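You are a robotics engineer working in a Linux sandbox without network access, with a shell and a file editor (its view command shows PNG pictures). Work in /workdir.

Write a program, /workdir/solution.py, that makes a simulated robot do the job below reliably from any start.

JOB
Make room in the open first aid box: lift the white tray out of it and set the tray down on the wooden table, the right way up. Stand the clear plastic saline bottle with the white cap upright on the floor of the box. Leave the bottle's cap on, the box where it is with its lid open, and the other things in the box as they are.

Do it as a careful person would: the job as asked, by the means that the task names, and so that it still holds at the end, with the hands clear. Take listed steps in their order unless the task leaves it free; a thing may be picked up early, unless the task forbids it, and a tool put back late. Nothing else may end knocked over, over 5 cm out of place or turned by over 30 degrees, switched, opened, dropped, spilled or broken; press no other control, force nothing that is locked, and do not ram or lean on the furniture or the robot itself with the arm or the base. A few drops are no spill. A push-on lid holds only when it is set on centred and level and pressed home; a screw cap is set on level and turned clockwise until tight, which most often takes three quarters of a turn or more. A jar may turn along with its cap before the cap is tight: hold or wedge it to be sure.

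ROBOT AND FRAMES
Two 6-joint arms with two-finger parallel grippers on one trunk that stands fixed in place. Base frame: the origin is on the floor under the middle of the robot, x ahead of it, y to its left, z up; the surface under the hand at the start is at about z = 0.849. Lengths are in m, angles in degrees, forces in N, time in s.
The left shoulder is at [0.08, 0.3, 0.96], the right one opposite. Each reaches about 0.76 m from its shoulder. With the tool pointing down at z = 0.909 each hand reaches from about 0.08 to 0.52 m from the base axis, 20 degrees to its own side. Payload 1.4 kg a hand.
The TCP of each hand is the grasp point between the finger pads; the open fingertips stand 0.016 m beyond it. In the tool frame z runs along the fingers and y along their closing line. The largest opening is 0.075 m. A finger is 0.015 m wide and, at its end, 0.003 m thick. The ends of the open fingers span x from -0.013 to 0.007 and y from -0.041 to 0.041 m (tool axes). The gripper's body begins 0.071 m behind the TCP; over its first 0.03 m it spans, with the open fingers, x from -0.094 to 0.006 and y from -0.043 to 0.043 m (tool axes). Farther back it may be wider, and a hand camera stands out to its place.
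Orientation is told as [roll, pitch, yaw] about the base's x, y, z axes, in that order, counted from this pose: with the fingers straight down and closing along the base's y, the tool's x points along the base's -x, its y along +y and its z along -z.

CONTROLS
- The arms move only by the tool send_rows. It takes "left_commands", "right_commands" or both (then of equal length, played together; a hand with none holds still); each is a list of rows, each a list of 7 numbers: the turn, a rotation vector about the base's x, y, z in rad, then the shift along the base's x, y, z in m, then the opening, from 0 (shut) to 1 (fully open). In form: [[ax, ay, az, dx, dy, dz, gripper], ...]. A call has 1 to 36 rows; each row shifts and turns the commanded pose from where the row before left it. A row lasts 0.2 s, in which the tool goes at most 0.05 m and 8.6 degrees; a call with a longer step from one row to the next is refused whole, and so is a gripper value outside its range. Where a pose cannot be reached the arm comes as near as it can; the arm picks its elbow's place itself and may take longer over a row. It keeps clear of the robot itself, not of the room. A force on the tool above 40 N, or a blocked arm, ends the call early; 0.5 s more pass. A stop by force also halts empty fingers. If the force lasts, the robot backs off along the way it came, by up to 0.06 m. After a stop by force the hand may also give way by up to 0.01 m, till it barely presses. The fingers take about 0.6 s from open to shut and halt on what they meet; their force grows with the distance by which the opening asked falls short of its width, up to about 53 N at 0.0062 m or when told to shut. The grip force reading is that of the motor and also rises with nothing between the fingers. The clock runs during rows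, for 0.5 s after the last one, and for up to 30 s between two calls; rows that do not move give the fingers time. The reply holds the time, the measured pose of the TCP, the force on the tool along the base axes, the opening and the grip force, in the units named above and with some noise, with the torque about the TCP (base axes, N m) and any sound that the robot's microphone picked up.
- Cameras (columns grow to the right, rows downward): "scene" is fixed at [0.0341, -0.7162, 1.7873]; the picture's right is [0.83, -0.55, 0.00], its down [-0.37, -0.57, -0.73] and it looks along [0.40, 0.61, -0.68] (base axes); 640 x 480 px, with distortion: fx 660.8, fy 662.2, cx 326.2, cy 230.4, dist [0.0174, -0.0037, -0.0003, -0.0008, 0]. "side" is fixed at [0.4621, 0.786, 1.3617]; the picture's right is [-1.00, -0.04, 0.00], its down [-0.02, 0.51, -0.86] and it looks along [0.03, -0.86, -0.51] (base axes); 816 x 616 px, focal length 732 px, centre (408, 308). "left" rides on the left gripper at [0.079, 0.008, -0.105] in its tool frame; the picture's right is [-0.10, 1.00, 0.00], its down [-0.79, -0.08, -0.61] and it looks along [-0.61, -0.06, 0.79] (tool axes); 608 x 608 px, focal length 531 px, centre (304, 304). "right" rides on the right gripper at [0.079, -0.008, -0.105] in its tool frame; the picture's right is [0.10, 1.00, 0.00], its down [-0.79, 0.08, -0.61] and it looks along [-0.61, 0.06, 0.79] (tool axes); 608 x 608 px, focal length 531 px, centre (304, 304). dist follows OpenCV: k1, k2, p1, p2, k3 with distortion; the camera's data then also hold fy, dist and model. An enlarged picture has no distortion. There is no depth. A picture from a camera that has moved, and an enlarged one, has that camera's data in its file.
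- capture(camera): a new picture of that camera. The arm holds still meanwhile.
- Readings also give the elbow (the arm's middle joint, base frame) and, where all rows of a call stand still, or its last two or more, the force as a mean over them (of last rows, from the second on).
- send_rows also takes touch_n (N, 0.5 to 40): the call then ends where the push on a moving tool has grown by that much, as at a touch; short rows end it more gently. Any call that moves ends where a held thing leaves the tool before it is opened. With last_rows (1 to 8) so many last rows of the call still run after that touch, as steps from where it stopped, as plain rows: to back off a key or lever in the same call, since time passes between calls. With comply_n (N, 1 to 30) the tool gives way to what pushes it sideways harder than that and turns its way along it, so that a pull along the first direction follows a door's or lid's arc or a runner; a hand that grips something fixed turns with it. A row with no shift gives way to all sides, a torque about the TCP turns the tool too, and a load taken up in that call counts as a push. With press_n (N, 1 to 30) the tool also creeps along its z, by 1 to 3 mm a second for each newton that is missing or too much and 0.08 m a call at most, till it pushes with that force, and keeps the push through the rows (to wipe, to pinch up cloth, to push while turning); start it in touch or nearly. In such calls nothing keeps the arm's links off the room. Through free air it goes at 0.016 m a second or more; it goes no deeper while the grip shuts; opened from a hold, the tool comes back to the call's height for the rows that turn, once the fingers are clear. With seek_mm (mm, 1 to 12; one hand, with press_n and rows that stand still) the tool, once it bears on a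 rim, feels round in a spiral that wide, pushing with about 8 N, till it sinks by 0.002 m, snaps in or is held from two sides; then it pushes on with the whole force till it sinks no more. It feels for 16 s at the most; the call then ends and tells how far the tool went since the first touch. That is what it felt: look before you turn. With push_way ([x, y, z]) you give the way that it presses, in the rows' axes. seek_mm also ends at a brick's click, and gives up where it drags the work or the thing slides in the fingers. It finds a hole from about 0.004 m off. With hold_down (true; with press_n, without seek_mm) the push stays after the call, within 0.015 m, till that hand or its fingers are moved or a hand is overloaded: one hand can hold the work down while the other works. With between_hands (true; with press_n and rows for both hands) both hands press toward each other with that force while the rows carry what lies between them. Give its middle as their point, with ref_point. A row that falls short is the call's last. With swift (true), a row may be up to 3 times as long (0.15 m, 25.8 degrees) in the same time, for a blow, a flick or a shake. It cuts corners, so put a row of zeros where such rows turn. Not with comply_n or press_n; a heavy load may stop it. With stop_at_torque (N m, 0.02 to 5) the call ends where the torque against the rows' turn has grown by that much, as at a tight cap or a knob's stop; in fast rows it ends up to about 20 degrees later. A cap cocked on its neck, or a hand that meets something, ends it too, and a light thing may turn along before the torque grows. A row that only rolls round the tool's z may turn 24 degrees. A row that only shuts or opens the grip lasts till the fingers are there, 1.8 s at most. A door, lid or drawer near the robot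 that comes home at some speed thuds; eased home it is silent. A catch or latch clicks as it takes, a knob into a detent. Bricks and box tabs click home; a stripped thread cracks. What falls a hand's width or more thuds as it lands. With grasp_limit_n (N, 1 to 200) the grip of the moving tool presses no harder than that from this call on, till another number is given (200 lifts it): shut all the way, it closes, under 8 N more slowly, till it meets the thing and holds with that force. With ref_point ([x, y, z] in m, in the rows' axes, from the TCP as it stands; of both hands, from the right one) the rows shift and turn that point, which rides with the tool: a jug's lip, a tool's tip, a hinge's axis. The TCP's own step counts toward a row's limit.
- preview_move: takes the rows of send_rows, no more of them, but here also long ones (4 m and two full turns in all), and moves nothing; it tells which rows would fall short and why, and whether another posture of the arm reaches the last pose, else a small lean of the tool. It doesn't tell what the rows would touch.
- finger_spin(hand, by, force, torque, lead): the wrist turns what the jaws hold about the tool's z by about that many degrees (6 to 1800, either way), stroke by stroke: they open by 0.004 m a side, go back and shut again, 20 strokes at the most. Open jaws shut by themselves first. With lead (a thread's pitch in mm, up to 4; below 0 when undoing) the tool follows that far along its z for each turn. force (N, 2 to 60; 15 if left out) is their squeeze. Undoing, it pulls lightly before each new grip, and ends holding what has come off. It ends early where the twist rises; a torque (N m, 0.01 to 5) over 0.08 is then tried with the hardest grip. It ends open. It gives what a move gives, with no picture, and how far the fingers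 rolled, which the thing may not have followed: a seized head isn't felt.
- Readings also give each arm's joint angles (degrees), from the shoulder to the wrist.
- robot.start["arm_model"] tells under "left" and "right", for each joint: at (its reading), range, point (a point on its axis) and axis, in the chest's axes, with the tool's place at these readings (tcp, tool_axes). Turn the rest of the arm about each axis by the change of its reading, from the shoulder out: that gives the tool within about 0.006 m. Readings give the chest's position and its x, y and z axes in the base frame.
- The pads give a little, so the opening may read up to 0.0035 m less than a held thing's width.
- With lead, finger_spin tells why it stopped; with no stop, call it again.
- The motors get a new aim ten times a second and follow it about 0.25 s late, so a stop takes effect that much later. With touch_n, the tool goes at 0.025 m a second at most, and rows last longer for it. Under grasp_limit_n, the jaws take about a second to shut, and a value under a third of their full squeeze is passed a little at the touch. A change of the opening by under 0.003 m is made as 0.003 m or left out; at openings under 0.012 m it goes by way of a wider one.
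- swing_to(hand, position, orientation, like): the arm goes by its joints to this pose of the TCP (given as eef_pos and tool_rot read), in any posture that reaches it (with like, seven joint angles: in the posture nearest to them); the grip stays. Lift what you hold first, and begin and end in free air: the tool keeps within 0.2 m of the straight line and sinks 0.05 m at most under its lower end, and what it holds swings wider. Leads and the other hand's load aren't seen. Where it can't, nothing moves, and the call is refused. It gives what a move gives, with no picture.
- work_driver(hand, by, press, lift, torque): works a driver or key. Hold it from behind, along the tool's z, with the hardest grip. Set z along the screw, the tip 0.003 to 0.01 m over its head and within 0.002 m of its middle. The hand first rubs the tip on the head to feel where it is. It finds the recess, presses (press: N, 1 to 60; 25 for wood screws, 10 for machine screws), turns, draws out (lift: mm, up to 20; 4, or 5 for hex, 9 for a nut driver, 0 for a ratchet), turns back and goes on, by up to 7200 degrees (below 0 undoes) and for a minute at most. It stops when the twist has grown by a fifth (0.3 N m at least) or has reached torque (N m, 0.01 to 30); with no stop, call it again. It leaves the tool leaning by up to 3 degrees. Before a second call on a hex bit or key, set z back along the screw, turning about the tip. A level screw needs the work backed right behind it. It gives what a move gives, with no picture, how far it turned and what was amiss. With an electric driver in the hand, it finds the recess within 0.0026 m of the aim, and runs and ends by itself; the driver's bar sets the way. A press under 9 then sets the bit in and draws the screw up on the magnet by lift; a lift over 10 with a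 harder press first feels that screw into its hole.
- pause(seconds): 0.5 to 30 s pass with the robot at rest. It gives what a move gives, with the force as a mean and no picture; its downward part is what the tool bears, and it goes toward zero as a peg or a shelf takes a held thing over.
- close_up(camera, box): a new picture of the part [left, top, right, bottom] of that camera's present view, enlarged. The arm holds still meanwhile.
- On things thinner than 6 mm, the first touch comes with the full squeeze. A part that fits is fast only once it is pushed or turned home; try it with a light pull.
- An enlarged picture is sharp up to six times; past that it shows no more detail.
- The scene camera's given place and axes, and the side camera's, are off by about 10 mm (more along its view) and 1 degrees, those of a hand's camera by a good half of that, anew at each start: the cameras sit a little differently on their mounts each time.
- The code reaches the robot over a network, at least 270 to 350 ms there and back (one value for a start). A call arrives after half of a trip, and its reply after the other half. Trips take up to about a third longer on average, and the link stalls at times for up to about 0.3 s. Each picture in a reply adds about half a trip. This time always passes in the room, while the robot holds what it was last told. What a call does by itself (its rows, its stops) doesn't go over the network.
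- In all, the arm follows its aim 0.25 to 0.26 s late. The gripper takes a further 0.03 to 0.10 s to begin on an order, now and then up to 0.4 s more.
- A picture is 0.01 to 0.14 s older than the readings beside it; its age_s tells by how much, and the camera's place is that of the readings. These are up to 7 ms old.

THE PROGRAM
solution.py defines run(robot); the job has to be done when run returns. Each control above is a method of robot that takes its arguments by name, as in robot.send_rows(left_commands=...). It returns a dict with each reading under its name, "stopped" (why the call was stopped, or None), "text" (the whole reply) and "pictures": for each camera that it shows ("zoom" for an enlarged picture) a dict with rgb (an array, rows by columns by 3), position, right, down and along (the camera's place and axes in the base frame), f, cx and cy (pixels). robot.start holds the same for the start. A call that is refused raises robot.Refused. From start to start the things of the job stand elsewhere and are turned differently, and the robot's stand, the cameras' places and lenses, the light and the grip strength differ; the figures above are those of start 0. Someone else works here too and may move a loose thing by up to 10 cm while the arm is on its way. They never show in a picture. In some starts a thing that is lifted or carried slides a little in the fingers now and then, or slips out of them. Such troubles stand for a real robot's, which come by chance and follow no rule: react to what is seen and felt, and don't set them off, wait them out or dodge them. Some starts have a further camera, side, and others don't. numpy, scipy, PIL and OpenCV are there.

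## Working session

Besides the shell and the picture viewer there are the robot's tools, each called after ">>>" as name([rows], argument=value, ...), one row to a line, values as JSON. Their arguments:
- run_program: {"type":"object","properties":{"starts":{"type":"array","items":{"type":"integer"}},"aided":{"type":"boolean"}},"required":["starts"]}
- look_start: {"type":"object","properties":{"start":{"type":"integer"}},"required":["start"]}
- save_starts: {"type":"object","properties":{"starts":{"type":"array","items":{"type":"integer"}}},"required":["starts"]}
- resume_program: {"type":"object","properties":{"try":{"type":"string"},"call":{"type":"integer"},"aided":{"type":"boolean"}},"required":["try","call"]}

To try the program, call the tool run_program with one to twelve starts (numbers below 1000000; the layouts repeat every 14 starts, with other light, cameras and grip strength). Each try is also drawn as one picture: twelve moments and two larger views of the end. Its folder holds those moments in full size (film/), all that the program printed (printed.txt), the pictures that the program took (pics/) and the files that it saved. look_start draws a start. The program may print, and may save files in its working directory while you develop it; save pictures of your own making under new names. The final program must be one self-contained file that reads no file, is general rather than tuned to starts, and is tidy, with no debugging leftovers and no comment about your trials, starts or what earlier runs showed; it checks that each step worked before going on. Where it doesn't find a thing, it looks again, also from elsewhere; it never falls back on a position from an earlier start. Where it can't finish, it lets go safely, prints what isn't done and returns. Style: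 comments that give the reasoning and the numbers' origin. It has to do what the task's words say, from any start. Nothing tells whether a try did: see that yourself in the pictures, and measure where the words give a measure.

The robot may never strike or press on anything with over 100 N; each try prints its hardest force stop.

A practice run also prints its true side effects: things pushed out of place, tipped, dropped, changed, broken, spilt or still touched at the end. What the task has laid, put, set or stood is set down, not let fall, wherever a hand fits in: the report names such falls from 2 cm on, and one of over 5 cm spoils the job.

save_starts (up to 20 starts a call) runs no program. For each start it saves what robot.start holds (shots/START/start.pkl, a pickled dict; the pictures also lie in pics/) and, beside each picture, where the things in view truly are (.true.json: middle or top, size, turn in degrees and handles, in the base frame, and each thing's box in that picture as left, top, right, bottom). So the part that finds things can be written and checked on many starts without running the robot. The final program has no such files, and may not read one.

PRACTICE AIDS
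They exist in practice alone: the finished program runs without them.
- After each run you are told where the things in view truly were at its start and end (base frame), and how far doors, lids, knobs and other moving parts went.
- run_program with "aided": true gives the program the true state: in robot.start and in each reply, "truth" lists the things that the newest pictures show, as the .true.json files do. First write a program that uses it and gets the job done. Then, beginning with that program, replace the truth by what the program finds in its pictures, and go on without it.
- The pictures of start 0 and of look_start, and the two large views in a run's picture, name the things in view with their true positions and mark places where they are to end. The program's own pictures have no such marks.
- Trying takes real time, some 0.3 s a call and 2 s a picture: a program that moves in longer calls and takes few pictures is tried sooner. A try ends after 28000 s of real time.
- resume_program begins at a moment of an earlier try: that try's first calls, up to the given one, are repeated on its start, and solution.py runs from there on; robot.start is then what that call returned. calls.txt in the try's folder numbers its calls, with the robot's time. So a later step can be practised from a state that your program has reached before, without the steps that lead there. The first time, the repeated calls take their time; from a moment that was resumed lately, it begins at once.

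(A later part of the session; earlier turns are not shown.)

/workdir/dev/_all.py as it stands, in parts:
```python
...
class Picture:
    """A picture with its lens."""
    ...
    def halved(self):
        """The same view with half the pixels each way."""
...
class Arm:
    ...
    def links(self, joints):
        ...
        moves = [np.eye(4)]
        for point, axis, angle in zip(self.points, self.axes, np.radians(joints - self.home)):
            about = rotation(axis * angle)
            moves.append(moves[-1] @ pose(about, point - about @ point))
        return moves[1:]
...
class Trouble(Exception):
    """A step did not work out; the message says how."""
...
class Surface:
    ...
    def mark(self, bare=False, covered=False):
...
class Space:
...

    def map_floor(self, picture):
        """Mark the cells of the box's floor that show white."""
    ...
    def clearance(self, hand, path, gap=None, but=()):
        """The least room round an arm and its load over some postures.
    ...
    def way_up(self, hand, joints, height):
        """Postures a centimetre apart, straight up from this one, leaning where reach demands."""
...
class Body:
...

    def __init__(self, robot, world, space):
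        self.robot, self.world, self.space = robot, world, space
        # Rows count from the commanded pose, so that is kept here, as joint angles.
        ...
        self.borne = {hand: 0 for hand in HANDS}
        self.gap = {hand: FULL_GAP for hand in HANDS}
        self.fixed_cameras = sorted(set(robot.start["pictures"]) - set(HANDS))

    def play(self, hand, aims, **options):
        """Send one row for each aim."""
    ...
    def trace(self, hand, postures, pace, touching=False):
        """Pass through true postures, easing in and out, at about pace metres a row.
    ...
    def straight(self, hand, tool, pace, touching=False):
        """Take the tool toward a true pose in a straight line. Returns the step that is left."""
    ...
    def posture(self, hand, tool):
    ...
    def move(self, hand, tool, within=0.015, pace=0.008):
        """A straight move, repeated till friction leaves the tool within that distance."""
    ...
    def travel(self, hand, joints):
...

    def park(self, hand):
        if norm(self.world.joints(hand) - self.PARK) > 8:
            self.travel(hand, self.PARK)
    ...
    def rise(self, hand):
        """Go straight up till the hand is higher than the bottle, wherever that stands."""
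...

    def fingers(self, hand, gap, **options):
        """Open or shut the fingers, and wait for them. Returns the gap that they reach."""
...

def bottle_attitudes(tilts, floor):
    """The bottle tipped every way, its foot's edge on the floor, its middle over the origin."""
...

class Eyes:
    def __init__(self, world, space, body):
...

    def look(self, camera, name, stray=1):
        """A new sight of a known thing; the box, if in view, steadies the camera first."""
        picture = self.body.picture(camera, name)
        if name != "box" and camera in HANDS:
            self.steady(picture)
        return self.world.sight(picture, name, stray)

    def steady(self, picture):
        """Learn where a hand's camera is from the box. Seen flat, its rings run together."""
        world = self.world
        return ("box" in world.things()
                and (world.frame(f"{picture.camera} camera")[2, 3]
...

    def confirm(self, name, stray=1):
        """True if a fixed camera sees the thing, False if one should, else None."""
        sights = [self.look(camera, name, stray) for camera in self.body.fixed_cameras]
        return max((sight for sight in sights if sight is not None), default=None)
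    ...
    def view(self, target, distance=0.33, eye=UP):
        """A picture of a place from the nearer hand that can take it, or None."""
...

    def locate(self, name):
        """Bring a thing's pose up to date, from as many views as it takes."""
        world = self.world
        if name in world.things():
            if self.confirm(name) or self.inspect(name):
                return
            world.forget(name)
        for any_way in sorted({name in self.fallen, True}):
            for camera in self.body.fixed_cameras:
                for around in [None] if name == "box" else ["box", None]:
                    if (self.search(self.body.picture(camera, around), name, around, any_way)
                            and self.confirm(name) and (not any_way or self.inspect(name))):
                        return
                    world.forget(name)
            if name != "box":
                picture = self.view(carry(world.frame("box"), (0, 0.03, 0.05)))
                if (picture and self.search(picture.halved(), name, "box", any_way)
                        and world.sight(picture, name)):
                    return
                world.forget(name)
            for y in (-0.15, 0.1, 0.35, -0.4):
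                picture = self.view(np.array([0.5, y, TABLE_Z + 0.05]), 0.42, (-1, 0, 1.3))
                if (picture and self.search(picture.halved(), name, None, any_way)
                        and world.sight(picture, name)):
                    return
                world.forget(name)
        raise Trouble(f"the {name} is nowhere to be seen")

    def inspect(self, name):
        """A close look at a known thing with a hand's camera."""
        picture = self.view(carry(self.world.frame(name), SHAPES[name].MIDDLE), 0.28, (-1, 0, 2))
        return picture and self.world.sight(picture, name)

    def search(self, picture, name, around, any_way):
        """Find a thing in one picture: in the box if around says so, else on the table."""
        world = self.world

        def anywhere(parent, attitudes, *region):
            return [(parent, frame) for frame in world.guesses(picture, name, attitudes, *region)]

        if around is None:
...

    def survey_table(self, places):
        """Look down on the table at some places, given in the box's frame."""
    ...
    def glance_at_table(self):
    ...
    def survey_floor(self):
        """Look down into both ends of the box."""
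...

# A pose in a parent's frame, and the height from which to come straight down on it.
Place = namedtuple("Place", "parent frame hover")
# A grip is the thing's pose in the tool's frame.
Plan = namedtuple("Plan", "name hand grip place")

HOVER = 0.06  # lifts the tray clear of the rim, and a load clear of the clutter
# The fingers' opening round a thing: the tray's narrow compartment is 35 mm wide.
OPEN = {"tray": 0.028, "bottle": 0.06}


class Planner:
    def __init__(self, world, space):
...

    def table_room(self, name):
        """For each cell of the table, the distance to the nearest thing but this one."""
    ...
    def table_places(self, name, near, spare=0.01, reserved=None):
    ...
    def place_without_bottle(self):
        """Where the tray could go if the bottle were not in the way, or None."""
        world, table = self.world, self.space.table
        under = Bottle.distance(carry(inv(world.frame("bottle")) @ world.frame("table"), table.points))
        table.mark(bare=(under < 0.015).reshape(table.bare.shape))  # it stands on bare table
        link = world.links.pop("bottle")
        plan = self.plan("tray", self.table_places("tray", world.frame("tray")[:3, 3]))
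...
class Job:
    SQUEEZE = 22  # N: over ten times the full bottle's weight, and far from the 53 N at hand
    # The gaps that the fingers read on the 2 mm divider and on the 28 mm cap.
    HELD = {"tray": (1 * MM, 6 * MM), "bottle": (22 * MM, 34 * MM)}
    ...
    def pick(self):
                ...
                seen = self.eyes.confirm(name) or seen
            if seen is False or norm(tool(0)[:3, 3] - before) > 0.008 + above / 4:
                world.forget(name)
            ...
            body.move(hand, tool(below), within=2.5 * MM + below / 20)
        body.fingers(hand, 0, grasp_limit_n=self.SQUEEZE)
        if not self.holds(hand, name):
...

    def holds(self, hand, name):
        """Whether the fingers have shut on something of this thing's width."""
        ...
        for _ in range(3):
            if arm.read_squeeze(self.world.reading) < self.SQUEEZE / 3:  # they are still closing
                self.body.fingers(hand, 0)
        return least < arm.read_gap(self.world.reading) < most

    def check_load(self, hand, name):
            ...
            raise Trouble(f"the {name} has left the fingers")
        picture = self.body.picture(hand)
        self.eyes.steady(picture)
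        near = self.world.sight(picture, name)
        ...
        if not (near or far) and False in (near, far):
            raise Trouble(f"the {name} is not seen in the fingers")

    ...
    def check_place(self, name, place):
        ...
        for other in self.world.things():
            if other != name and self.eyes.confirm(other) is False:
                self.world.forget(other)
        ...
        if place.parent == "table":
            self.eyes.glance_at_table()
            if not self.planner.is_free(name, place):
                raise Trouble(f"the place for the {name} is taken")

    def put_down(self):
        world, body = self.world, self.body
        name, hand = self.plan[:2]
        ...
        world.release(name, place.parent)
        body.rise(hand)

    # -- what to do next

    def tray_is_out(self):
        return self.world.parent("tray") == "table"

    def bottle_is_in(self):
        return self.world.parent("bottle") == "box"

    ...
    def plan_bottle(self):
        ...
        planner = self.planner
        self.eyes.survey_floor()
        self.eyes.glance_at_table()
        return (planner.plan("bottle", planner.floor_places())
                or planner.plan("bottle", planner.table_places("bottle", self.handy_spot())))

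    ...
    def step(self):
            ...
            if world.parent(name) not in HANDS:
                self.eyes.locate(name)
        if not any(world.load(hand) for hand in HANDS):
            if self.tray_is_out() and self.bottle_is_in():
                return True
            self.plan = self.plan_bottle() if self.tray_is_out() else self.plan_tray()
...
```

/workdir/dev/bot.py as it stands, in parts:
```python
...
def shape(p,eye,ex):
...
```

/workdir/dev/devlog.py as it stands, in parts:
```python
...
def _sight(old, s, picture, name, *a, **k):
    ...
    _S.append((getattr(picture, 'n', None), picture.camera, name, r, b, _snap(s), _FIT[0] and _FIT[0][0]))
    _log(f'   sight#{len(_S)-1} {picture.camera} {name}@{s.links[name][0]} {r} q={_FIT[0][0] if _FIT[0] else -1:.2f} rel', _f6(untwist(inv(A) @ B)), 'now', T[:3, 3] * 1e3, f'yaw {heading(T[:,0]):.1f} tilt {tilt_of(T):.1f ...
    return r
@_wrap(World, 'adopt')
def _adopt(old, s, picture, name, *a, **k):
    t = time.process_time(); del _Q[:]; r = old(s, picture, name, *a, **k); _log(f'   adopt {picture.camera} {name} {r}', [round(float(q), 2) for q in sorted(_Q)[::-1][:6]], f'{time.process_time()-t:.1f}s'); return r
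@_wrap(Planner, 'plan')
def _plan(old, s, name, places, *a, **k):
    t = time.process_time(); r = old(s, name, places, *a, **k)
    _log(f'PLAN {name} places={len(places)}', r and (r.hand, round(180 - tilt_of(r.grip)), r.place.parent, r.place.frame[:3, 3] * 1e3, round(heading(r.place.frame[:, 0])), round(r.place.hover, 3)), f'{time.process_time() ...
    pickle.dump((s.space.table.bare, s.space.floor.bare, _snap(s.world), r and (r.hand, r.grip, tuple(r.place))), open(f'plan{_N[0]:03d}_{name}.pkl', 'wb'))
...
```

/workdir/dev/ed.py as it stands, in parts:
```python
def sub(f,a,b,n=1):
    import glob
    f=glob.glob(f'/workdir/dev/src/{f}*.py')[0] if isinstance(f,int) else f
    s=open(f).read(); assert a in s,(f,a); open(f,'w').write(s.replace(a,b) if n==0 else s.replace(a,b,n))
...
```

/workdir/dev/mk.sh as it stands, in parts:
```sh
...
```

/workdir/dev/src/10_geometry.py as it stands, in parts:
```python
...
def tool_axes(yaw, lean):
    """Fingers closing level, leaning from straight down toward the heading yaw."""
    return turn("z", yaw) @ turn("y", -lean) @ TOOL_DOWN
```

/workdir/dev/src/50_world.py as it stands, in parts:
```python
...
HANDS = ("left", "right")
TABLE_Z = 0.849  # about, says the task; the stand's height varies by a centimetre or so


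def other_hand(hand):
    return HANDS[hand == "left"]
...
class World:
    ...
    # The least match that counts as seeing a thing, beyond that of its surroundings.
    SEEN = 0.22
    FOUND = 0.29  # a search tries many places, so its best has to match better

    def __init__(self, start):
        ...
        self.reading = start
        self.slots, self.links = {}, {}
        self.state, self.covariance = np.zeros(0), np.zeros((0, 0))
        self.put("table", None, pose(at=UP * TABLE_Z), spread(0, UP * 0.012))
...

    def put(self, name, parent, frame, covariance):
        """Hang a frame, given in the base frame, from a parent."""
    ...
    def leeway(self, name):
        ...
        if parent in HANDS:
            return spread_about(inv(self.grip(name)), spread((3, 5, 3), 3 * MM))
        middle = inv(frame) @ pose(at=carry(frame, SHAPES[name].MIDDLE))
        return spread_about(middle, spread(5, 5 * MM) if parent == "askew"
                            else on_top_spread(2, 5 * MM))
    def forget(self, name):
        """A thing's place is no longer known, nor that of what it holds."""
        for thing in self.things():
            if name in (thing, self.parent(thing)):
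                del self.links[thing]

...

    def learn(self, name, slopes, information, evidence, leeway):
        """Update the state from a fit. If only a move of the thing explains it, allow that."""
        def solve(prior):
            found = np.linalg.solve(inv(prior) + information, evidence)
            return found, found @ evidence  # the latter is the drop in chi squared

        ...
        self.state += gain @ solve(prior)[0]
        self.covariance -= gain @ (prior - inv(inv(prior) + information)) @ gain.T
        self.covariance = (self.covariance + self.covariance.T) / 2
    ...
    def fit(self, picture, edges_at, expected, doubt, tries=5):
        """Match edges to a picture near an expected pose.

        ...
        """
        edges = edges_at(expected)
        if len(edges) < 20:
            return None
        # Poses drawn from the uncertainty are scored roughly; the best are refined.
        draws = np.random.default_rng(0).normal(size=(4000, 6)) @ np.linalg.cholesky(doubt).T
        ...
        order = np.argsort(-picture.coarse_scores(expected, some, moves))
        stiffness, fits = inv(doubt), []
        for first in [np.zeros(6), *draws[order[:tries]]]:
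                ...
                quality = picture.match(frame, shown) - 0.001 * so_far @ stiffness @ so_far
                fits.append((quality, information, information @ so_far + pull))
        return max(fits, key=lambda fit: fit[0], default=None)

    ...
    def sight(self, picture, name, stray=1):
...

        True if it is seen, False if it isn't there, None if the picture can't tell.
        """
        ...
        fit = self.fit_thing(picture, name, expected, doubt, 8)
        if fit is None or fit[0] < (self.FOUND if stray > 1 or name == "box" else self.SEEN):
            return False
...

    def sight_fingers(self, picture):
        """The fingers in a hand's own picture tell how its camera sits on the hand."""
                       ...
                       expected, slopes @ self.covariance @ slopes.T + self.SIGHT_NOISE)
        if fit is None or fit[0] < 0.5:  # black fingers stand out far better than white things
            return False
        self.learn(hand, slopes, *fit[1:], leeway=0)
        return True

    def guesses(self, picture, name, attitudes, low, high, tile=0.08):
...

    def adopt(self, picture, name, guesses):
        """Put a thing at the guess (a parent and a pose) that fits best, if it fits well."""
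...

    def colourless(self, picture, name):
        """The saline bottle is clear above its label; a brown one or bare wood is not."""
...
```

```bash
cd /workdir/dev; cat > /tmp/e.py <<'EOF'
import sys; sys.path.insert(0,'/workdir/dev')
from ed import *
# geometry
sub(10,'''    return turn("z", yaw) @ turn("y", -lean) @ TOOL_DOWN
''','''    return turn("z", yaw) @ turn("y", -lean) @ TOOL_DOWN


def hinge(axis, point, degrees):
    """A turn about an axis through a point."""
    axes = rotation(np.multiply(axis, np.radians(degrees)))
    return pose(axes, point - axes @ point)


def lean_of(grip):
    """The fingers' lean on a thing. A grip is the thing's pose in the tool's frame."""
    return heading((-grip[2, 2], -grip[0, 2]))


def pivoted(grip, degrees):
    """A pinch gives way most easily by turning between the pads, which adds to the lean."""
    return hinge((0, 1, 0), 5 * MM * UP, degrees) @ grip
''')
sub(40,'''        for point, axis, angle in zip(self.points, self.axes, np.radians(joints - self.home)):
            about = rotation(axis * angle)
            moves.append(moves[-1] @ pose(about, point - about @ point))''','''        for axis, point, angle in zip(self.axes, self.points, joints - self.home):
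            moves.append(moves[-1] @ hinge(axis, point, angle))''')
# world
sub(50,'''def other_hand(hand):''','''# How well edges match, at which twist from the expected pose, and what that tells the filter.
Fit = namedtuple("Fit", "quality twist information evidence")


def other_hand(hand):''')
sub(50,'''by a centimetre or so


# How''','''by a centimetre or so

# How''')
sub(50,'''        self.slots, self.links = {}, {}
''','''        self.slots, self.links, self.lost_at = {}, {}, {}
''')
sub(50,'''    def put(self, name''','''    def twin(self):
        """A copy on which to try a guess."""
        twin = copy(self)
        vars(twin).update({key: copy(value) for key, value in vars(self).items()})
        return twin

    def become(self, twin):
        vars(self).update(vars(twin))

    def put(self, name''')
sub(50,'''spread((3, 5, 3), 3 * MM))''','''spread((3, 5, 3), np.array([4, 2, 4]) * MM))''')
sub(50,'''        return spread_about(middle, spread(5, 5 * MM) if parent == "askew"''','''        return spread_about(middle, spread(4, np.array([5, 5, 8]) * MM) if parent == "askew"''')
sub(50,'''pose(at=carry(frame, SHAPES[name].MIDDLE))''','''pose(at=self.middle(name))''')
sub(50,'''        for thing in self.things():
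            if name in (thing, self.parent(thing)):
''','''        for thing in reversed(self.things()):
            if name in (thing, self.parent(thing)):
                self.lost_at[thing] = self.middle(thing)[:2]
''')
sub(50,'''    def learn(self, name, slopes, information, evidence, leeway):''','''    def learn(self, name, slopes, fit, leeway):''')
sub(50,'''inv(prior) + information, evidence)
            return found, found @ evidence ''','''inv(prior) + fit.information, fit.evidence)
            return found, found @ fit.evidence ''')
sub(50,'''inv(inv(prior) + information))''','''inv(inv(prior) + fit.information))''')
between(50,'''        """Match edges to a picture near''','''        edges = edges_at(expected)''','''        """Match edges to a picture near an expected pose."""
''')
sub(50,'''        if len(edges) < 20:
            return None
''','''        fits = [Fit(0, np.zeros(6), None, None)]
        if len(edges) < 20:
            return fits[0]
''')
sub(50,'stiffness, fits = inv(doubt), []','stiffness = inv(doubt)')
sub(50,'''fits.append((quality, information, information @ so_far + pull))
        return max(fits, key=lambda fit: fit[0], default=None)''','''fits.append(Fit(quality, so_far, information, information @ so_far + pull))
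        return max(fits, key=lambda fit: fit.quality)''')
sub(50,'''        True if it is seen, False if it isn't there, None if the picture can't tell.''','''        Returns how well it matches: 0 if it isn't there, None if the picture can't tell.''')
between(50,'''        if fit is None or fit[0] < (self.FOUND''','''    def sight_fingers''','''        if fit.quality < (self.FOUND if name == "box" else self.SEEN):
            return 0
        self.learn(name, slopes, fit, leeway)
        return fit.quality

    def support(self, pictures, name, stray):
        """Sight a thing in pictures of one moment: a match speaks for its pose, none against."""
        total = 0
        for picture in pictures:
            sight = self.sight(picture, name, stray if total <= 0 else 0)
            total += 0 if sight is None else sight - self.CHANCE
        return total

''')
sub(50,'''        if fit is None or fit[0] < 0.5:  # black fingers stand out far better than white things
            return False
        self.learn(hand, slopes, *fit[1:], leeway=0)
        return True
''','''        if fit.quality > 0.5:  # black fingers stand out far better than white things
            self.learn(hand, slopes, fit, leeway=0)
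''')
sub(50,'''    SEEN = 0.22
''','''    CHANCE, SEEN = 0.15, 0.22
''')
between(50,'''    def adopt(self''','''    def colourless''','''    def refine(self, picture, name, parent, frame):
        """How well a rough guess can be made to match one picture, and a twin that holds it."""
        twin = self.twin()
        twin.put(name, parent, frame, 0)
        # A mostly hidden outline would match the rim of whatever hides it.
        if parent not in HANDS and not (twin.share(picture, name) > 0.5
                                        and twin.colourless(picture, name)):
            return 0, twin
        expected, slopes = twin.predict(picture, name)
        doubt = slopes @ twin.covariance @ slopes.T + self.SIGHT_NOISE + twin.leeway(name)
        fit = twin.fit_thing(picture, name, expected, doubt, 2)
        own_part = twin.leeway(name) @ inv(doubt) @ fit.twist  # the rest is the camera's
        twin.put(name, parent, frame @ twist(own_part), 4 * twin.leeway(name))
        return fit.quality, twin

    def adopt(self, name, guesses, pictures, least):
        """Put a thing at the guess that has most support from the pictures, if that is enough.

        A guess is the picture that suggested it, a parent and a pose.
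        """
        refined = [(*self.refine(picture, name, *guess), picture.camera)
                   for picture, *guess in guesses]
        best = None
        for quality, twin, camera in sorted(refined, key=lambda entry: -entry[0])[:6]:
            if quality >= self.FOUND:
                support = twin.support(sorted(pictures, key=lambda p: p.camera != camera), name, 0)
                # A thing that is free to tilt always fits a little better.
                support *= 0.85 if twin.parent(name) == "askew" else 1
                if support > least:
                    best, least = twin, support
        if best:
            self.become(best)
        return best is not None

''')
# space
sub(60,'''    def map_floor(self''','''    def map_under(self, name):
        """What stands on the table stands on a bare part, and counts by its own shape."""
        if self.world.parent(name) == "table":
            local = carry(inv(self.world.frame(name)) @ self.world.frame("table"),
                          self.table.points + 0.02 * UP)
            self.table.mark((SHAPES[name].distance(local) < 0.015).reshape(self.table.bare.shape))

    def map_floor(self''')
# body
sub(70,'''        self.gap = {hand: FULL_GAP for hand in HANDS}
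''','''        self.gap = {hand: FULL_GAP for hand in HANDS}
        self.squeeze = {hand: self.FIRM for hand in HANDS}
''')
sub(70,'''
    def __init__(self, robot, world''','''    # Squeezes in N. The firm one is over ten times the bottle's weight, and far from the 53 N
    # at hand. The light one bears the bottle too, but lets it turn between the pads.
    FIRM, LIGHT = 22, 6

    def __init__(self, robot, world''')
sub(70,'''    def park(self, hand):
        if norm(self.world.joints(hand) - self.PARK) > 8:''','''    def is_parked(self, hand):
        return norm(self.world.joints(hand) - self.PARK) < 8

    def park(self, hand):
        if not self.is_parked(hand):''')
between(70,'    def fingers(self',None,'''    def fingers(self, hand, gap, squeeze=None):
        """Open or shut the fingers, and wait for them. The squeeze stays unless one is given."""
        self.gap[hand], self.squeeze[hand] = min(gap, FULL_GAP), squeeze or self.squeeze[hand]
        self.play(hand, [self.aim[hand]] * 4, grasp_limit_n=self.squeeze[hand])

    def picture(self, camera, middle=None, radius=None):
        """A camera's picture; a fixed one's is enlarged round a ball, if that is given."""
        if radius and camera not in HANDS:
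            lens = self.robot.start["pictures"][camera]
            *across, depth = carry(inv(self.world.frame(f"{camera} camera")), middle)
            scale, size = lens["f"] / depth, np.array(np.shape(lens["rgb"])[1::-1])
            # Threefold at most: beyond that, rounded white edges blur over too many pixels.
            half = size / 2 * np.clip(2 * scale * radius / size[1], 1 / 3, 1)
            centre = np.clip(scale * np.array(across) + (lens["cx"], lens["cy"]), half, size - half)
            if half[0] < 0.45 * size[0]:
                box = np.r_[centre - half, centre + half].astype(int).tolist()
                reply = self.robot.close_up(camera=camera, box=box)
                return Picture(camera, reply["pictures"]["zoom"])
        return Picture(camera, self.robot.capture(camera=camera)["pictures"][camera])


''')
# eyes
between(80,'def bottle_attitudes','class Eyes','''def tipped(tilts, step):
    """Turns that tip a thing by each of the tilts, every way, about step degrees apart."""
    for tilt in tilts:
        ways = int(1 + 360 / step * np.sin(np.radians(tilt)))
        for way in np.linspace(0, 360, ways, endpoint=False):
            yield turn("z", way) @ turn("y", tilt) @ turn("z", -way)


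def bottle_attitudes(tilts, floor):
    """The bottle with its foot's edge on a floor, and its middle over the origin."""
    return [pose(axes, (*-(axes @ Bottle.MIDDLE)[:2], floor + BOTTLE_RADIUS * norm(axes[:2, 2])))
            for axes in tipped(tilts, 7)]


def tray_attitudes(yaw):
    """The tray fallen on the box: the steeper it lies, the farther it has dipped in."""
    return [pose(axes @ turn("z", yaw + off), UP * (BOX_RIM - 0.05 * norm(axes[:2, 2])))
            for axes in tipped(range(0, 51, 10), 14) for off in range(-24, 25, 8)]


''')
sub(80,'''    def look(self, camera, name, stray=1):
        """A new sight of a known thing; the box, if in view, steadies the camera first."""
        picture = self.body.picture(camera, name)
        if name != "box" and camera in HANDS:
            self.steady(picture)
        return self.world.sight(picture, name, stray)
''','''    def picture_of(self, camera, name):
        """A new picture of a known thing; the box, if in view, steadies a hand's camera."""
        picture = self.body.picture(camera, self.world.middle(name), SHAPES[name].SIZE + 0.03)
        if camera in HANDS:
            self.steady(picture)
        return picture

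    def look(self, camera, name):
        return self.world.sight(self.picture_of(camera, name), name)
''')
sub(80,'''    def confirm(self, name, stray=1):
        """True if a fixed camera sees the thing, False if one should, else None."""
        sights = [self.look(camera, name, stray) for''','''    def confirm(self, name):
        """The fixed cameras' best match for a thing; None if they can't tell."""
        sights = [self.look(camera, name) for''')
between(80,'    def locate(self','    def survey_table','''    def locate(self, name):
        """Bring a thing's pose up to date, from as many views as it takes."""
        world = self.world
        if name in world.things() and (self.confirm(name) or self.inspect(name)):
            return
        for camera in [] if name in self.fallen else self.body.fixed_cameras:
            world.forget(name)
            if self.search(name, camera) and self.confirm(name):
                return
        world.forget(name)
        spots = [(0.5, y) for y in (-0.15, 0.1, 0.35, -0.4)]
        for spot in [world.lost_at[name], *spots] if name in world.lost_at else spots:
            if self.search_closely(name, np.array(spot)) and self.inspect(name):
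                return
            world.forget(name)
        raise Trouble(f"the {name} is nowhere to be seen")

    def inspect(self, name):
        """A close look at a known thing with a hand's camera."""
        picture = self.view(self.world.middle(name), 0.28, (-1, 0, 2))
        return picture and self.world.sight(picture, name)

    def guesses(self, picture, name, low, high, any_way):
        """Where a picture suggests that a thing is, between two corners on the table."""
        world, guesses = self.world, []
        middle = np.r_[np.add(low, high) / 2, TABLE_Z + 0.05]
        # The search's steps of 5 mm must come to no more than a few pixels.
        while picture.focal[0] / norm(world.frame(f"{picture.camera} camera")[:3, 3] - middle) > 1100:
            picture = picture.halved()

        def scan(parent, attitudes, *region):
            frames = world.guesses(picture, name, attitudes, *region)
            guesses.extend((picture, parent, frame) for frame in frames)

        # The box's lid opens away from the robot.
        yaws = {"box": range(-60, 61, 6), "tray": range(0, 360, 8), "bottle": [0]}[name]
        scan("table", [pose(turn("z", yaw)) for yaw in yaws], low, high)
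        if any_way and name != "box":
            box = world.frame("box")
            inside = (np.maximum(low, box[:2, 3] - (0.06, 0.1)),
                      np.minimum(high, box[:2, 3] + (0.06, 0.1)), 0.06)
            if name == "tray":
                scan("askew", tray_attitudes(heading(box[:, 0])), *inside)
            else:
                scan("table", bottle_attitudes([90], 0), low, high)
                scan("box", bottle_attitudes([0], BOX_FLOOR), *inside)
                scan("askew", bottle_attitudes(range(8, 65, 8), BOX_FLOOR), *inside)
        return guesses

    def seats(self, picture):
        """Guesses for the tray on the box's ledge."""
        return [(picture, "box", self.world.frame("box") @ pose(turn("z", yaw), (0, y, BOX_LEDGE)))
                for yaw in (0, 180) for y in np.linspace(-1, 1, 11) * TRAY_SEAT * MM]

    def search(self, name, camera):
        """Find a thing that stands as it should, with one fixed camera."""
        if name == "tray":
            picture = self.picture_of(camera, "box")
            if self.world.adopt(name, self.seats(picture), [picture], least=0):
                return True
        picture = self.body.picture(camera)
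        guesses = self.guesses(picture, name, self.space.LOW, self.space.HIGH, any_way=False)
        return self.world.adopt(name, guesses, [picture], least=0)

    def search_closely(self, name, spot):
        """Find a thing that may lie any way, round a spot. So many poses take several views."""
        target = np.r_[spot, TABLE_Z + 0.05]
        pictures = [self.view(target, 0.38, (-1, 0, 3)),
                    *(self.body.picture(camera, target, 0.2) for camera in self.body.fixed_cameras)]
        pictures, guesses = [picture for picture in pictures if picture], []
        for picture in pictures:
            guesses += self.guesses(picture, name, spot - 0.2, spot + 0.2, any_way=True)
        if name == "tray":
            guesses += self.seats(pictures[0])
        return self.world.adopt(name, guesses, pictures, least=0.2)

    def see_load(self, hand, name):
        """See how a thing sits in the fingers. False if it seems not to be there."""
        world = self.world
        pictures = [self.picture_of(camera, name) for camera in (hand, *self.body.fixed_cameras)]
        twin = world.twin()
        support = twin.support(pictures, name, stray=1)
        if support < 0.1 * (1 + len(pictures)):  # it may have turned, and slid down meanwhile
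            grip = world.grip(name)
            frames = [shifted(world.frame(hand) @ pivoted(grip, lean - lean_of(grip)), -5 * MM * UP)
                      for lean in range(-90, 125, 10)]
            if world.adopt(name, list(product(pictures, [hand], frames)), pictures,
                           least=max(support + 0.05, 0.1)):
                return True
        if support >= 0:
            world.become(twin)
        return support >= 0

''')
# plans
sub(85,'''# A pose in a parent's frame, and the height from which to come straight down on it.
Place = namedtuple("Place", "parent frame hover")
# A grip is the thing's pose in the tool's frame.
''','''# A pose in a parent's frame, the height from which to come straight down on it, and the
# fingers' lean there.
Place = namedtuple("Place", "parent frame hover lean", defaults=[None])
''')
between(85,'class Planner:','    def table_room','''def landing(name, goal, grip, tilt):
    """The tool's pose when its load rests on a place, tipped forward on the edge of its foot."""
    closing = grip[1, :3]
    edge = np.sign(tilt) * {"tray": 0.07, "bottle": 0.022}[name] * np.cross(closing, UP)
    return goal @ hinge(closing, edge, tilt) @ inv(grip)


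class Planner:
    def __init__(self, world, space):
        self.world, self.space = world, space

    def grips(self, hand, name):
        """The grips that the hand can reach, each with how awkward it is."""
        arm, frame = self.world.arms[hand], self.world.frame(name)
        if name == "tray":
            # Pinched in the middle of its straight wall, the tray has no wish to turn between
            # the pads. The cross divider takes less reach. The tips stay 4 mm off the floor.
            pinches = (0, WALL_Y), (-0.012, WALL_Y), (-0.03, DIVIDER_Y), (-0.042, DIVIDER_Y)
            holds = [(yaw, lean, (x * way, y, 0.0235), abs(lean - 25) + abs(x) / MM * 2)
                     for (yaw, way), (x, y), lean
                     in product([(0, 1), (180, -1)], pinches, range(0, 69, 4))]
        else:
            # Only the cap stands out of the box, and it is the bottle's stiffest part.
            if tilt_of(frame) < 10:
                toward = heading(frame[:3, :3].T @ (frame[:3, 3] - arm.base))
                ways = [(toward + off, lean, lean)
                        for off, lean in product(range(-40, 41, 20), range(25, 76, 5))]
            else:  # fallen: beyond these leans, the fingers or the camera would touch its body
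                ways = [(heading(frame[2]) + yaw, lean, abs((yaw + 90) % 180 - 90))
                        for yaw, lean in product(range(0, 360, 10), range(-90, 121, 10))]
            # The pad's reach down the cap changes with the lean, and the TCP makes up for it.
            holds = [(yaw, lean, UP * np.interp(lean, (-90, 30, 60), (0.138, 0.133, 0.129)), awkward)
                     for yaw, lean, awkward in ways]
        for yaw, lean, at, awkward in holds:
            tool = pose(tool_axes(yaw, lean), at)
            if name == "bottle":  # where the fingers don't close level, the lower one needs room
                tool = tool @ pose(at=-0.02 * abs((frame @ tool)[2, 1]) * UP)
            joints = arm.joints(frame @ tool)
            if joints is not None and abs((frame @ tool)[2, 1]) < 0.55:
                yield awkward + norm(joints[4:] - (90, 0)) / 3, hand, inv(tool)

    def can_descend(self, hand, name, tool, hover):
        """Whether the tool can come straight down on a pose, with 3 degrees to spare."""
        arm = self.world.arms[hand]
        top = shifted(tool, UP * hover)
        if arm.joints(top, 3) is None or arm.joints(top @ pose(turn("y", 3)), 1) is None:
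            return False
        path = [arm.joints(shifted(tool, UP * z), 3) for z in np.linspace(0, hover, 5)]
        return (all(joints is not None for joints in path)
                and self.space.clearance(hand, path, OPEN[name], but=[name]) > 5 * MM)

    def first_served(self, hand, name, grip, places, may_pivot=True):
        """The first of the places on which the hand can set a thing that it holds so.

        On the table, the thing may land on an edge and be turned level between the pads.
        """
        held = lean_of(grip)
        for place in places:
            goal, yaws, leans = self.world.frame(place.parent) @ place.frame, [0], [held]
            if name == "bottle":  # it is round, so the hand may come from where it likes
                natural = (heading(goal[:3, 3] - self.world.arms[hand].base)
                           - heading((goal @ inv(grip))[:3, 1]) + 90)
                yaws = [natural + yaw for yaw in sorted(range(-120, 121, 20), key=abs)]
            if may_pivot and place.parent == "table":
                leans += sorted(range(20, 49, 7), key=lambda lean: abs(lean - held))
            for lean, yaw in product(leans, yaws):
                about = pose(turn("z", yaw))
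                first = landing(name, goal @ about, grip, held - lean)
                if self.can_descend(hand, name, first, place.hover) and self.can_descend(
                        hand, name, goal @ about @ inv(pivoted(grip, lean - held)), 0):
                    return place._replace(frame=place.frame @ about, lean=lean)
        return None

    def plan(self, name, places):
        """A hand and a grip that serve both the thing and the best place they can, or None."""
        frame = self.world.frame(name)
        grips = sorted((grip for hand in HANDS for grip in self.grips(hand, name)),
                       key=lambda grip: grip[0])
        options = [(awkward, hand, grip) for awkward, hand, grip in grips
                   if self.can_descend(hand, name, frame @ inv(grip), HOVER)]
        good = [option for option in options if option[0] < options[0][0] + 45]
        # A good grip counts for more than a good place.
        for some, may_pivot in ((good, tilt_of(frame) > 10), (options, False), (good, True)):
            for place, (_, hand, grip) in product(places, some):
                if self.first_served(hand, name, grip, [place], may_pivot):
                    return Plan(name, hand, grip, place)
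        return None

''')
sub(85,'"bottle": 0.06}','"bottle": 0.052}')
between(85,'''        world, table = self.world, self.space.table
        under = Bottle''','''        link = world''','''        world = self.world
''')
# job
between(90,'    SQUEEZE = 22','    # The gaps','')
sub(90,'seen is False','seen == 0')
between(90,'''        body.fingers(hand, 0, grasp_limit_n''','    def holds','''        lying = name == "bottle" and tilt_of(world.frame(name)) > 10
        body.fingers(hand, 0, body.LIGHT if lying else body.FIRM)
        if not self.holds(hand, name):
            raise Trouble(f"the fingers missed the {name}")
        away = np.zeros(3)
        if (name, world.parent(name)) == ("tray", "box"):  # off the box's end wall
            away = -6 * MM * world.frame(name)[:3, 1]
        world.take(hand, name)
        if lying:  # raised by its cap, it turns between the pads till it hangs
            body.trace(hand, self.space.way_up(hand, world.joints(hand), 0.12), 0.006)
            body.fingers(hand, 0, body.FIRM)
        else:
            body.move(hand, shifted(world.frame(hand), UP * HOVER + away), pace=0.005)

''')
sub(90,'< self.SQUEEZE / 3:  # they are still closing','< self.body.squeeze[hand] / 3:')
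sub(90,'''                self.body.fingers(hand, 0)
''','''                self.body.fingers(hand, 0)  # they are still closing
''')
between(90,'''        picture = self.body.picture(hand)
        self.eyes.steady''','''            raise Trouble(f"the {name} is not seen in''','''        if not self.eyes.see_load(hand, name):
''')
sub(90,'self.eyes.confirm(other) is False','self.eyes.confirm(other) == 0')
between(90,'''    def put_down(self''','    # -- what to do next','''    def tilt_at(self, place):
        """How far the load will be tipped when it lands. The hand makes up for a little."""
        tilt = lean_of(self.world.grip(self.plan.name)) - place.lean
        return tilt if place.parent == "table" and abs(tilt) > 4 else 0

    def tool_over(self, place, above, levelled=0):
        """The tool's pose with the load so high over a place, and that part of its tilt undone."""
        name, tilt = self.plan.name, self.tilt_at(place)
        goal = shifted(self.world.frame(place.parent) @ place.frame, UP * above)
        grip = pivoted(self.world.grip(name), -levelled * tilt)
        return landing(name, goal, grip, (1 - levelled) * tilt)

    def put_down(self):
        world, body = self.world, self.body
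        name, hand = self.plan[:2]
        self.check_load(hand, name)
        place = self.planner.first_served(hand, name, world.grip(name), self.places_for(name))
        if place is None:
            raise Trouble(f"no place for the {name} is within reach")
        body.travel(hand, body.posture(hand, self.tool_over(place, place.hover)))
        heights = [place.hover, *(z for z in (0.085, 0.04, 0.012) if z < place.hover - 0.03)]
        for above, below in zip(heights, heights[1:] + [0.01]):
            self.check_load(hand, name)
            if above == place.hover:
                self.check_place(name, place)
            body.move(hand, self.tool_over(place, above), within=5 * MM)
            body.move(hand, self.tool_over(place, below), within=4 * MM + below / 20, pace=0.006)
        self.settle(place)
        body.fingers(hand, 0.8 * OPEN[name], body.FIRM)
        world.release(name, place.parent)
        self.eyes.fallen.discard(name)
        body.rise(hand)

    def settle(self, place):
        """Lower the load the last centimetre, till it rests level on its place."""
        world, body = self.world, self.body
        name, hand = self.plan[:2]
        # Joint friction swamps the force reading at such small loads, so the touch is told
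        # from the hand staying behind its aim. The soft arm then presses with a newton or two.
        for depth in (0.006, 0.01, 0.014, 0.018):
            path = [self.tool_over(place, -depth, part) for part in np.linspace(0, 1, 9)]
            body.straight(hand, path[0], 0.002, touching=True)
            if self.tilt_at(place):
                body.fingers(hand, 0, body.LIGHT)
                body.trace(hand, [body.posture(hand, tool) for tool in path], 0.004, touching=True)
                body.fingers(hand, 0, body.FIRM)
            behind = world.frame(hand)[2, 3] - path[-1][2, 3]
            self.check_load(hand, name)
            rest = inv(world.frame(place.parent) @ place.frame) @ world.frame(name)
            print("touch", depth, round(behind / MM, 1), rest[:3, 3] / MM, round(tilt_of(rest), 1))
            if behind > 0.004 and rest[2, 3] < 0.012 and tilt_of(rest) < 6:
                return
        raise Trouble(f"the {name} has not come to rest on its place")

''')
sub(90,'''        return self.world.parent("tray") == "table"''','''        return self.world.parent("tray") == "table" and "tray" not in self.eyes.fallen''')
sub(90,'''        return self.world.parent("bottle") == "box"''','''        return self.world.parent("bottle") == "box" and "bottle" not in self.eyes.fallen''')
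sub(90,'''        self.eyes.survey_floor()
        self.eyes.glance_at_table()
        return (planner.plan("bottle", planner.floor_places())
                or planner.plan("bottle", planner.table_places("bottle", self.handy_spot())))''','''        self.eyes.glance_at_table()
        plan = None
        if tilt_of(self.world.frame("bottle")) < 10:
            self.eyes.survey_floor()
            plan = planner.plan("bottle", planner.floor_places())
        return plan or planner.plan("bottle", planner.table_places("bottle", self.handy_spot(), 0.02))''')
sub(90,'''                self.eyes.locate(name)
''','''                self.eyes.locate(name)
        for name in OPEN:
            self.space.map_under(name)
''')
sub(90,'''+ 0.02)
        body.rise(hand)''','''+ 0.02, body.FIRM)
        if not body.is_parked(hand):
            body.rise(hand)''')
# devlog
D='/workdir/dev/devlog.py'
between(D,"@_wrap(World, 'adopt')","@_wrap(Planner, 'plan')",'''@_wrap(World, 'adopt')
def _adopt(old, s, name, guesses, pictures, *a, **k):
    t = time.process_time(); del _Q[:]; _log('   adopt...'); r = old(s, name, guesses, pictures, *a, **k); _log(f'   adopt {[p.camera for p in pictures]} {name} {r}', [round(float(q), 2) for q in sorted(_Q)[::-1][:6]], f'{time.process_time()-t:.1f}s', r and (s.parent(name), s.frame(name)[:3, 3] * 1e3, round(tilt_of(s.frame(name))))); return r
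''')
sub(D,"{r} q=","{bool(r)} q=")
sub(D,"lean {180-tilt_of(s.grip(name)):.0f}","lean {lean_of(s.grip(name)):.0f}")
sub(D,"round(180 - tilt_of(r.grip)),","round(lean_of(r.grip)), inv(r.grip)[:3, 3] * 1e3,")
EOF
python3 /tmp/e.py; ./mk.sh dev; cat > t8.py <<'EOF'
from pm import *
np.set_printoptions(precision=1,suppress=True,linewidth=220)
for r in sys.argv[1:]:
    d=glob.glob(f'/workdir/runs/{r}')[0]
    for f,spare in zip(sorted(glob.glob(d+'/plan*tray.pkl')),(.022,.014)):
        j,_=job_at(d,f); P=j.planner; t=time.time(); j.space.map_under('bottle'); pl=P.table_places('tray',j.world.frame('tray')[:3,3],spare); p=P.plan('tray',pl)
        print(r,len(pl),p and (p.hand,round(lean_of(p.grip)),inv(p.grip)[:3,3]*1e3,p.place.frame[:3,3]*1e3,round(heading(p.place.frame[:,0])),p.place.hover),round(time.time()-t,1))
EOF
export OMP_NUM_THREADS=1 OPENBLAS_NUM_THREADS=1; python3 t8.py 007_start0 008_start{1,6,7} 009_start{2,3,4,5,8,9,10,11,12,13}
```

```text
1937 ../solution.py
008_start1 737 ('left', 48, array([ -0. , -62.4,  23.5]), array([545., 290.,   0.]), 0, 0.06) 0.8
008_start6 43 ('left', 40, array([-30. , -26.2,  23.5]), array([440.,  60.,   0.]), -90, 0.15650000000000003) 0.4
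008_start7 277 ('left', 24, array([-30. , -26.2,  23.5]), array([435., 300.,   0.]), 0, 0.06) 1.4
009_start2 235 None 3.9
009_start2 768 ('left', 24, array([ -0. , -62.4,  23.5]), array([480., 405.,   0.]), -90, 0.06) 1.1
009_start3 136 ('left', 36, array([-12. , -62.4,  23.5]), array([410., -85.,   0.]), -10, 0.06) 0.2
009_start4 4 None 0.2
009_start4 288 ('left', 36, array([-12. , -62.4,  23.5]), array([455., -75.,   0.]), -50, 0.15650000000000003) 0.4
009_start5 1398 ('right', 44, array([ -0. , -62.4,  23.5]), array([ 510., -270.,    0.]), 10, 0.06) 1.4
009_start8 116 ('left', 36, array([ -0. , -62.4,  23.5]), array([415., -80.,   0.]), -10, 0.06) 0.3
009_start9 2497 ('left', 48, array([-12. , -62.4,  23.5]), array([520., -35.,   0.]), 0, 0.06) 0.4
009_start10 811 ('left', 28, array([  0. , -62.4,  23.5]), array([435., 375.,   0.]), -70, 0.06) 0.2
009_start11 322 ('left', 28, array([  0. , -62.4,  23.5]), array([400., 335.,   0.]), -80, 0.06) 0.4
009_start12 0 None 0.2
009_start12 522 ('left', 48, array([-12. , -62.4,  23.5]), array([700., 250.,   0.]), -50, 0.06) 1.0
009_start13 970 ('left', 40, array([ -0. , -62.4,  23.5]), array([ 500., -120.,    0.]), -70, 0.06) 0.3
```

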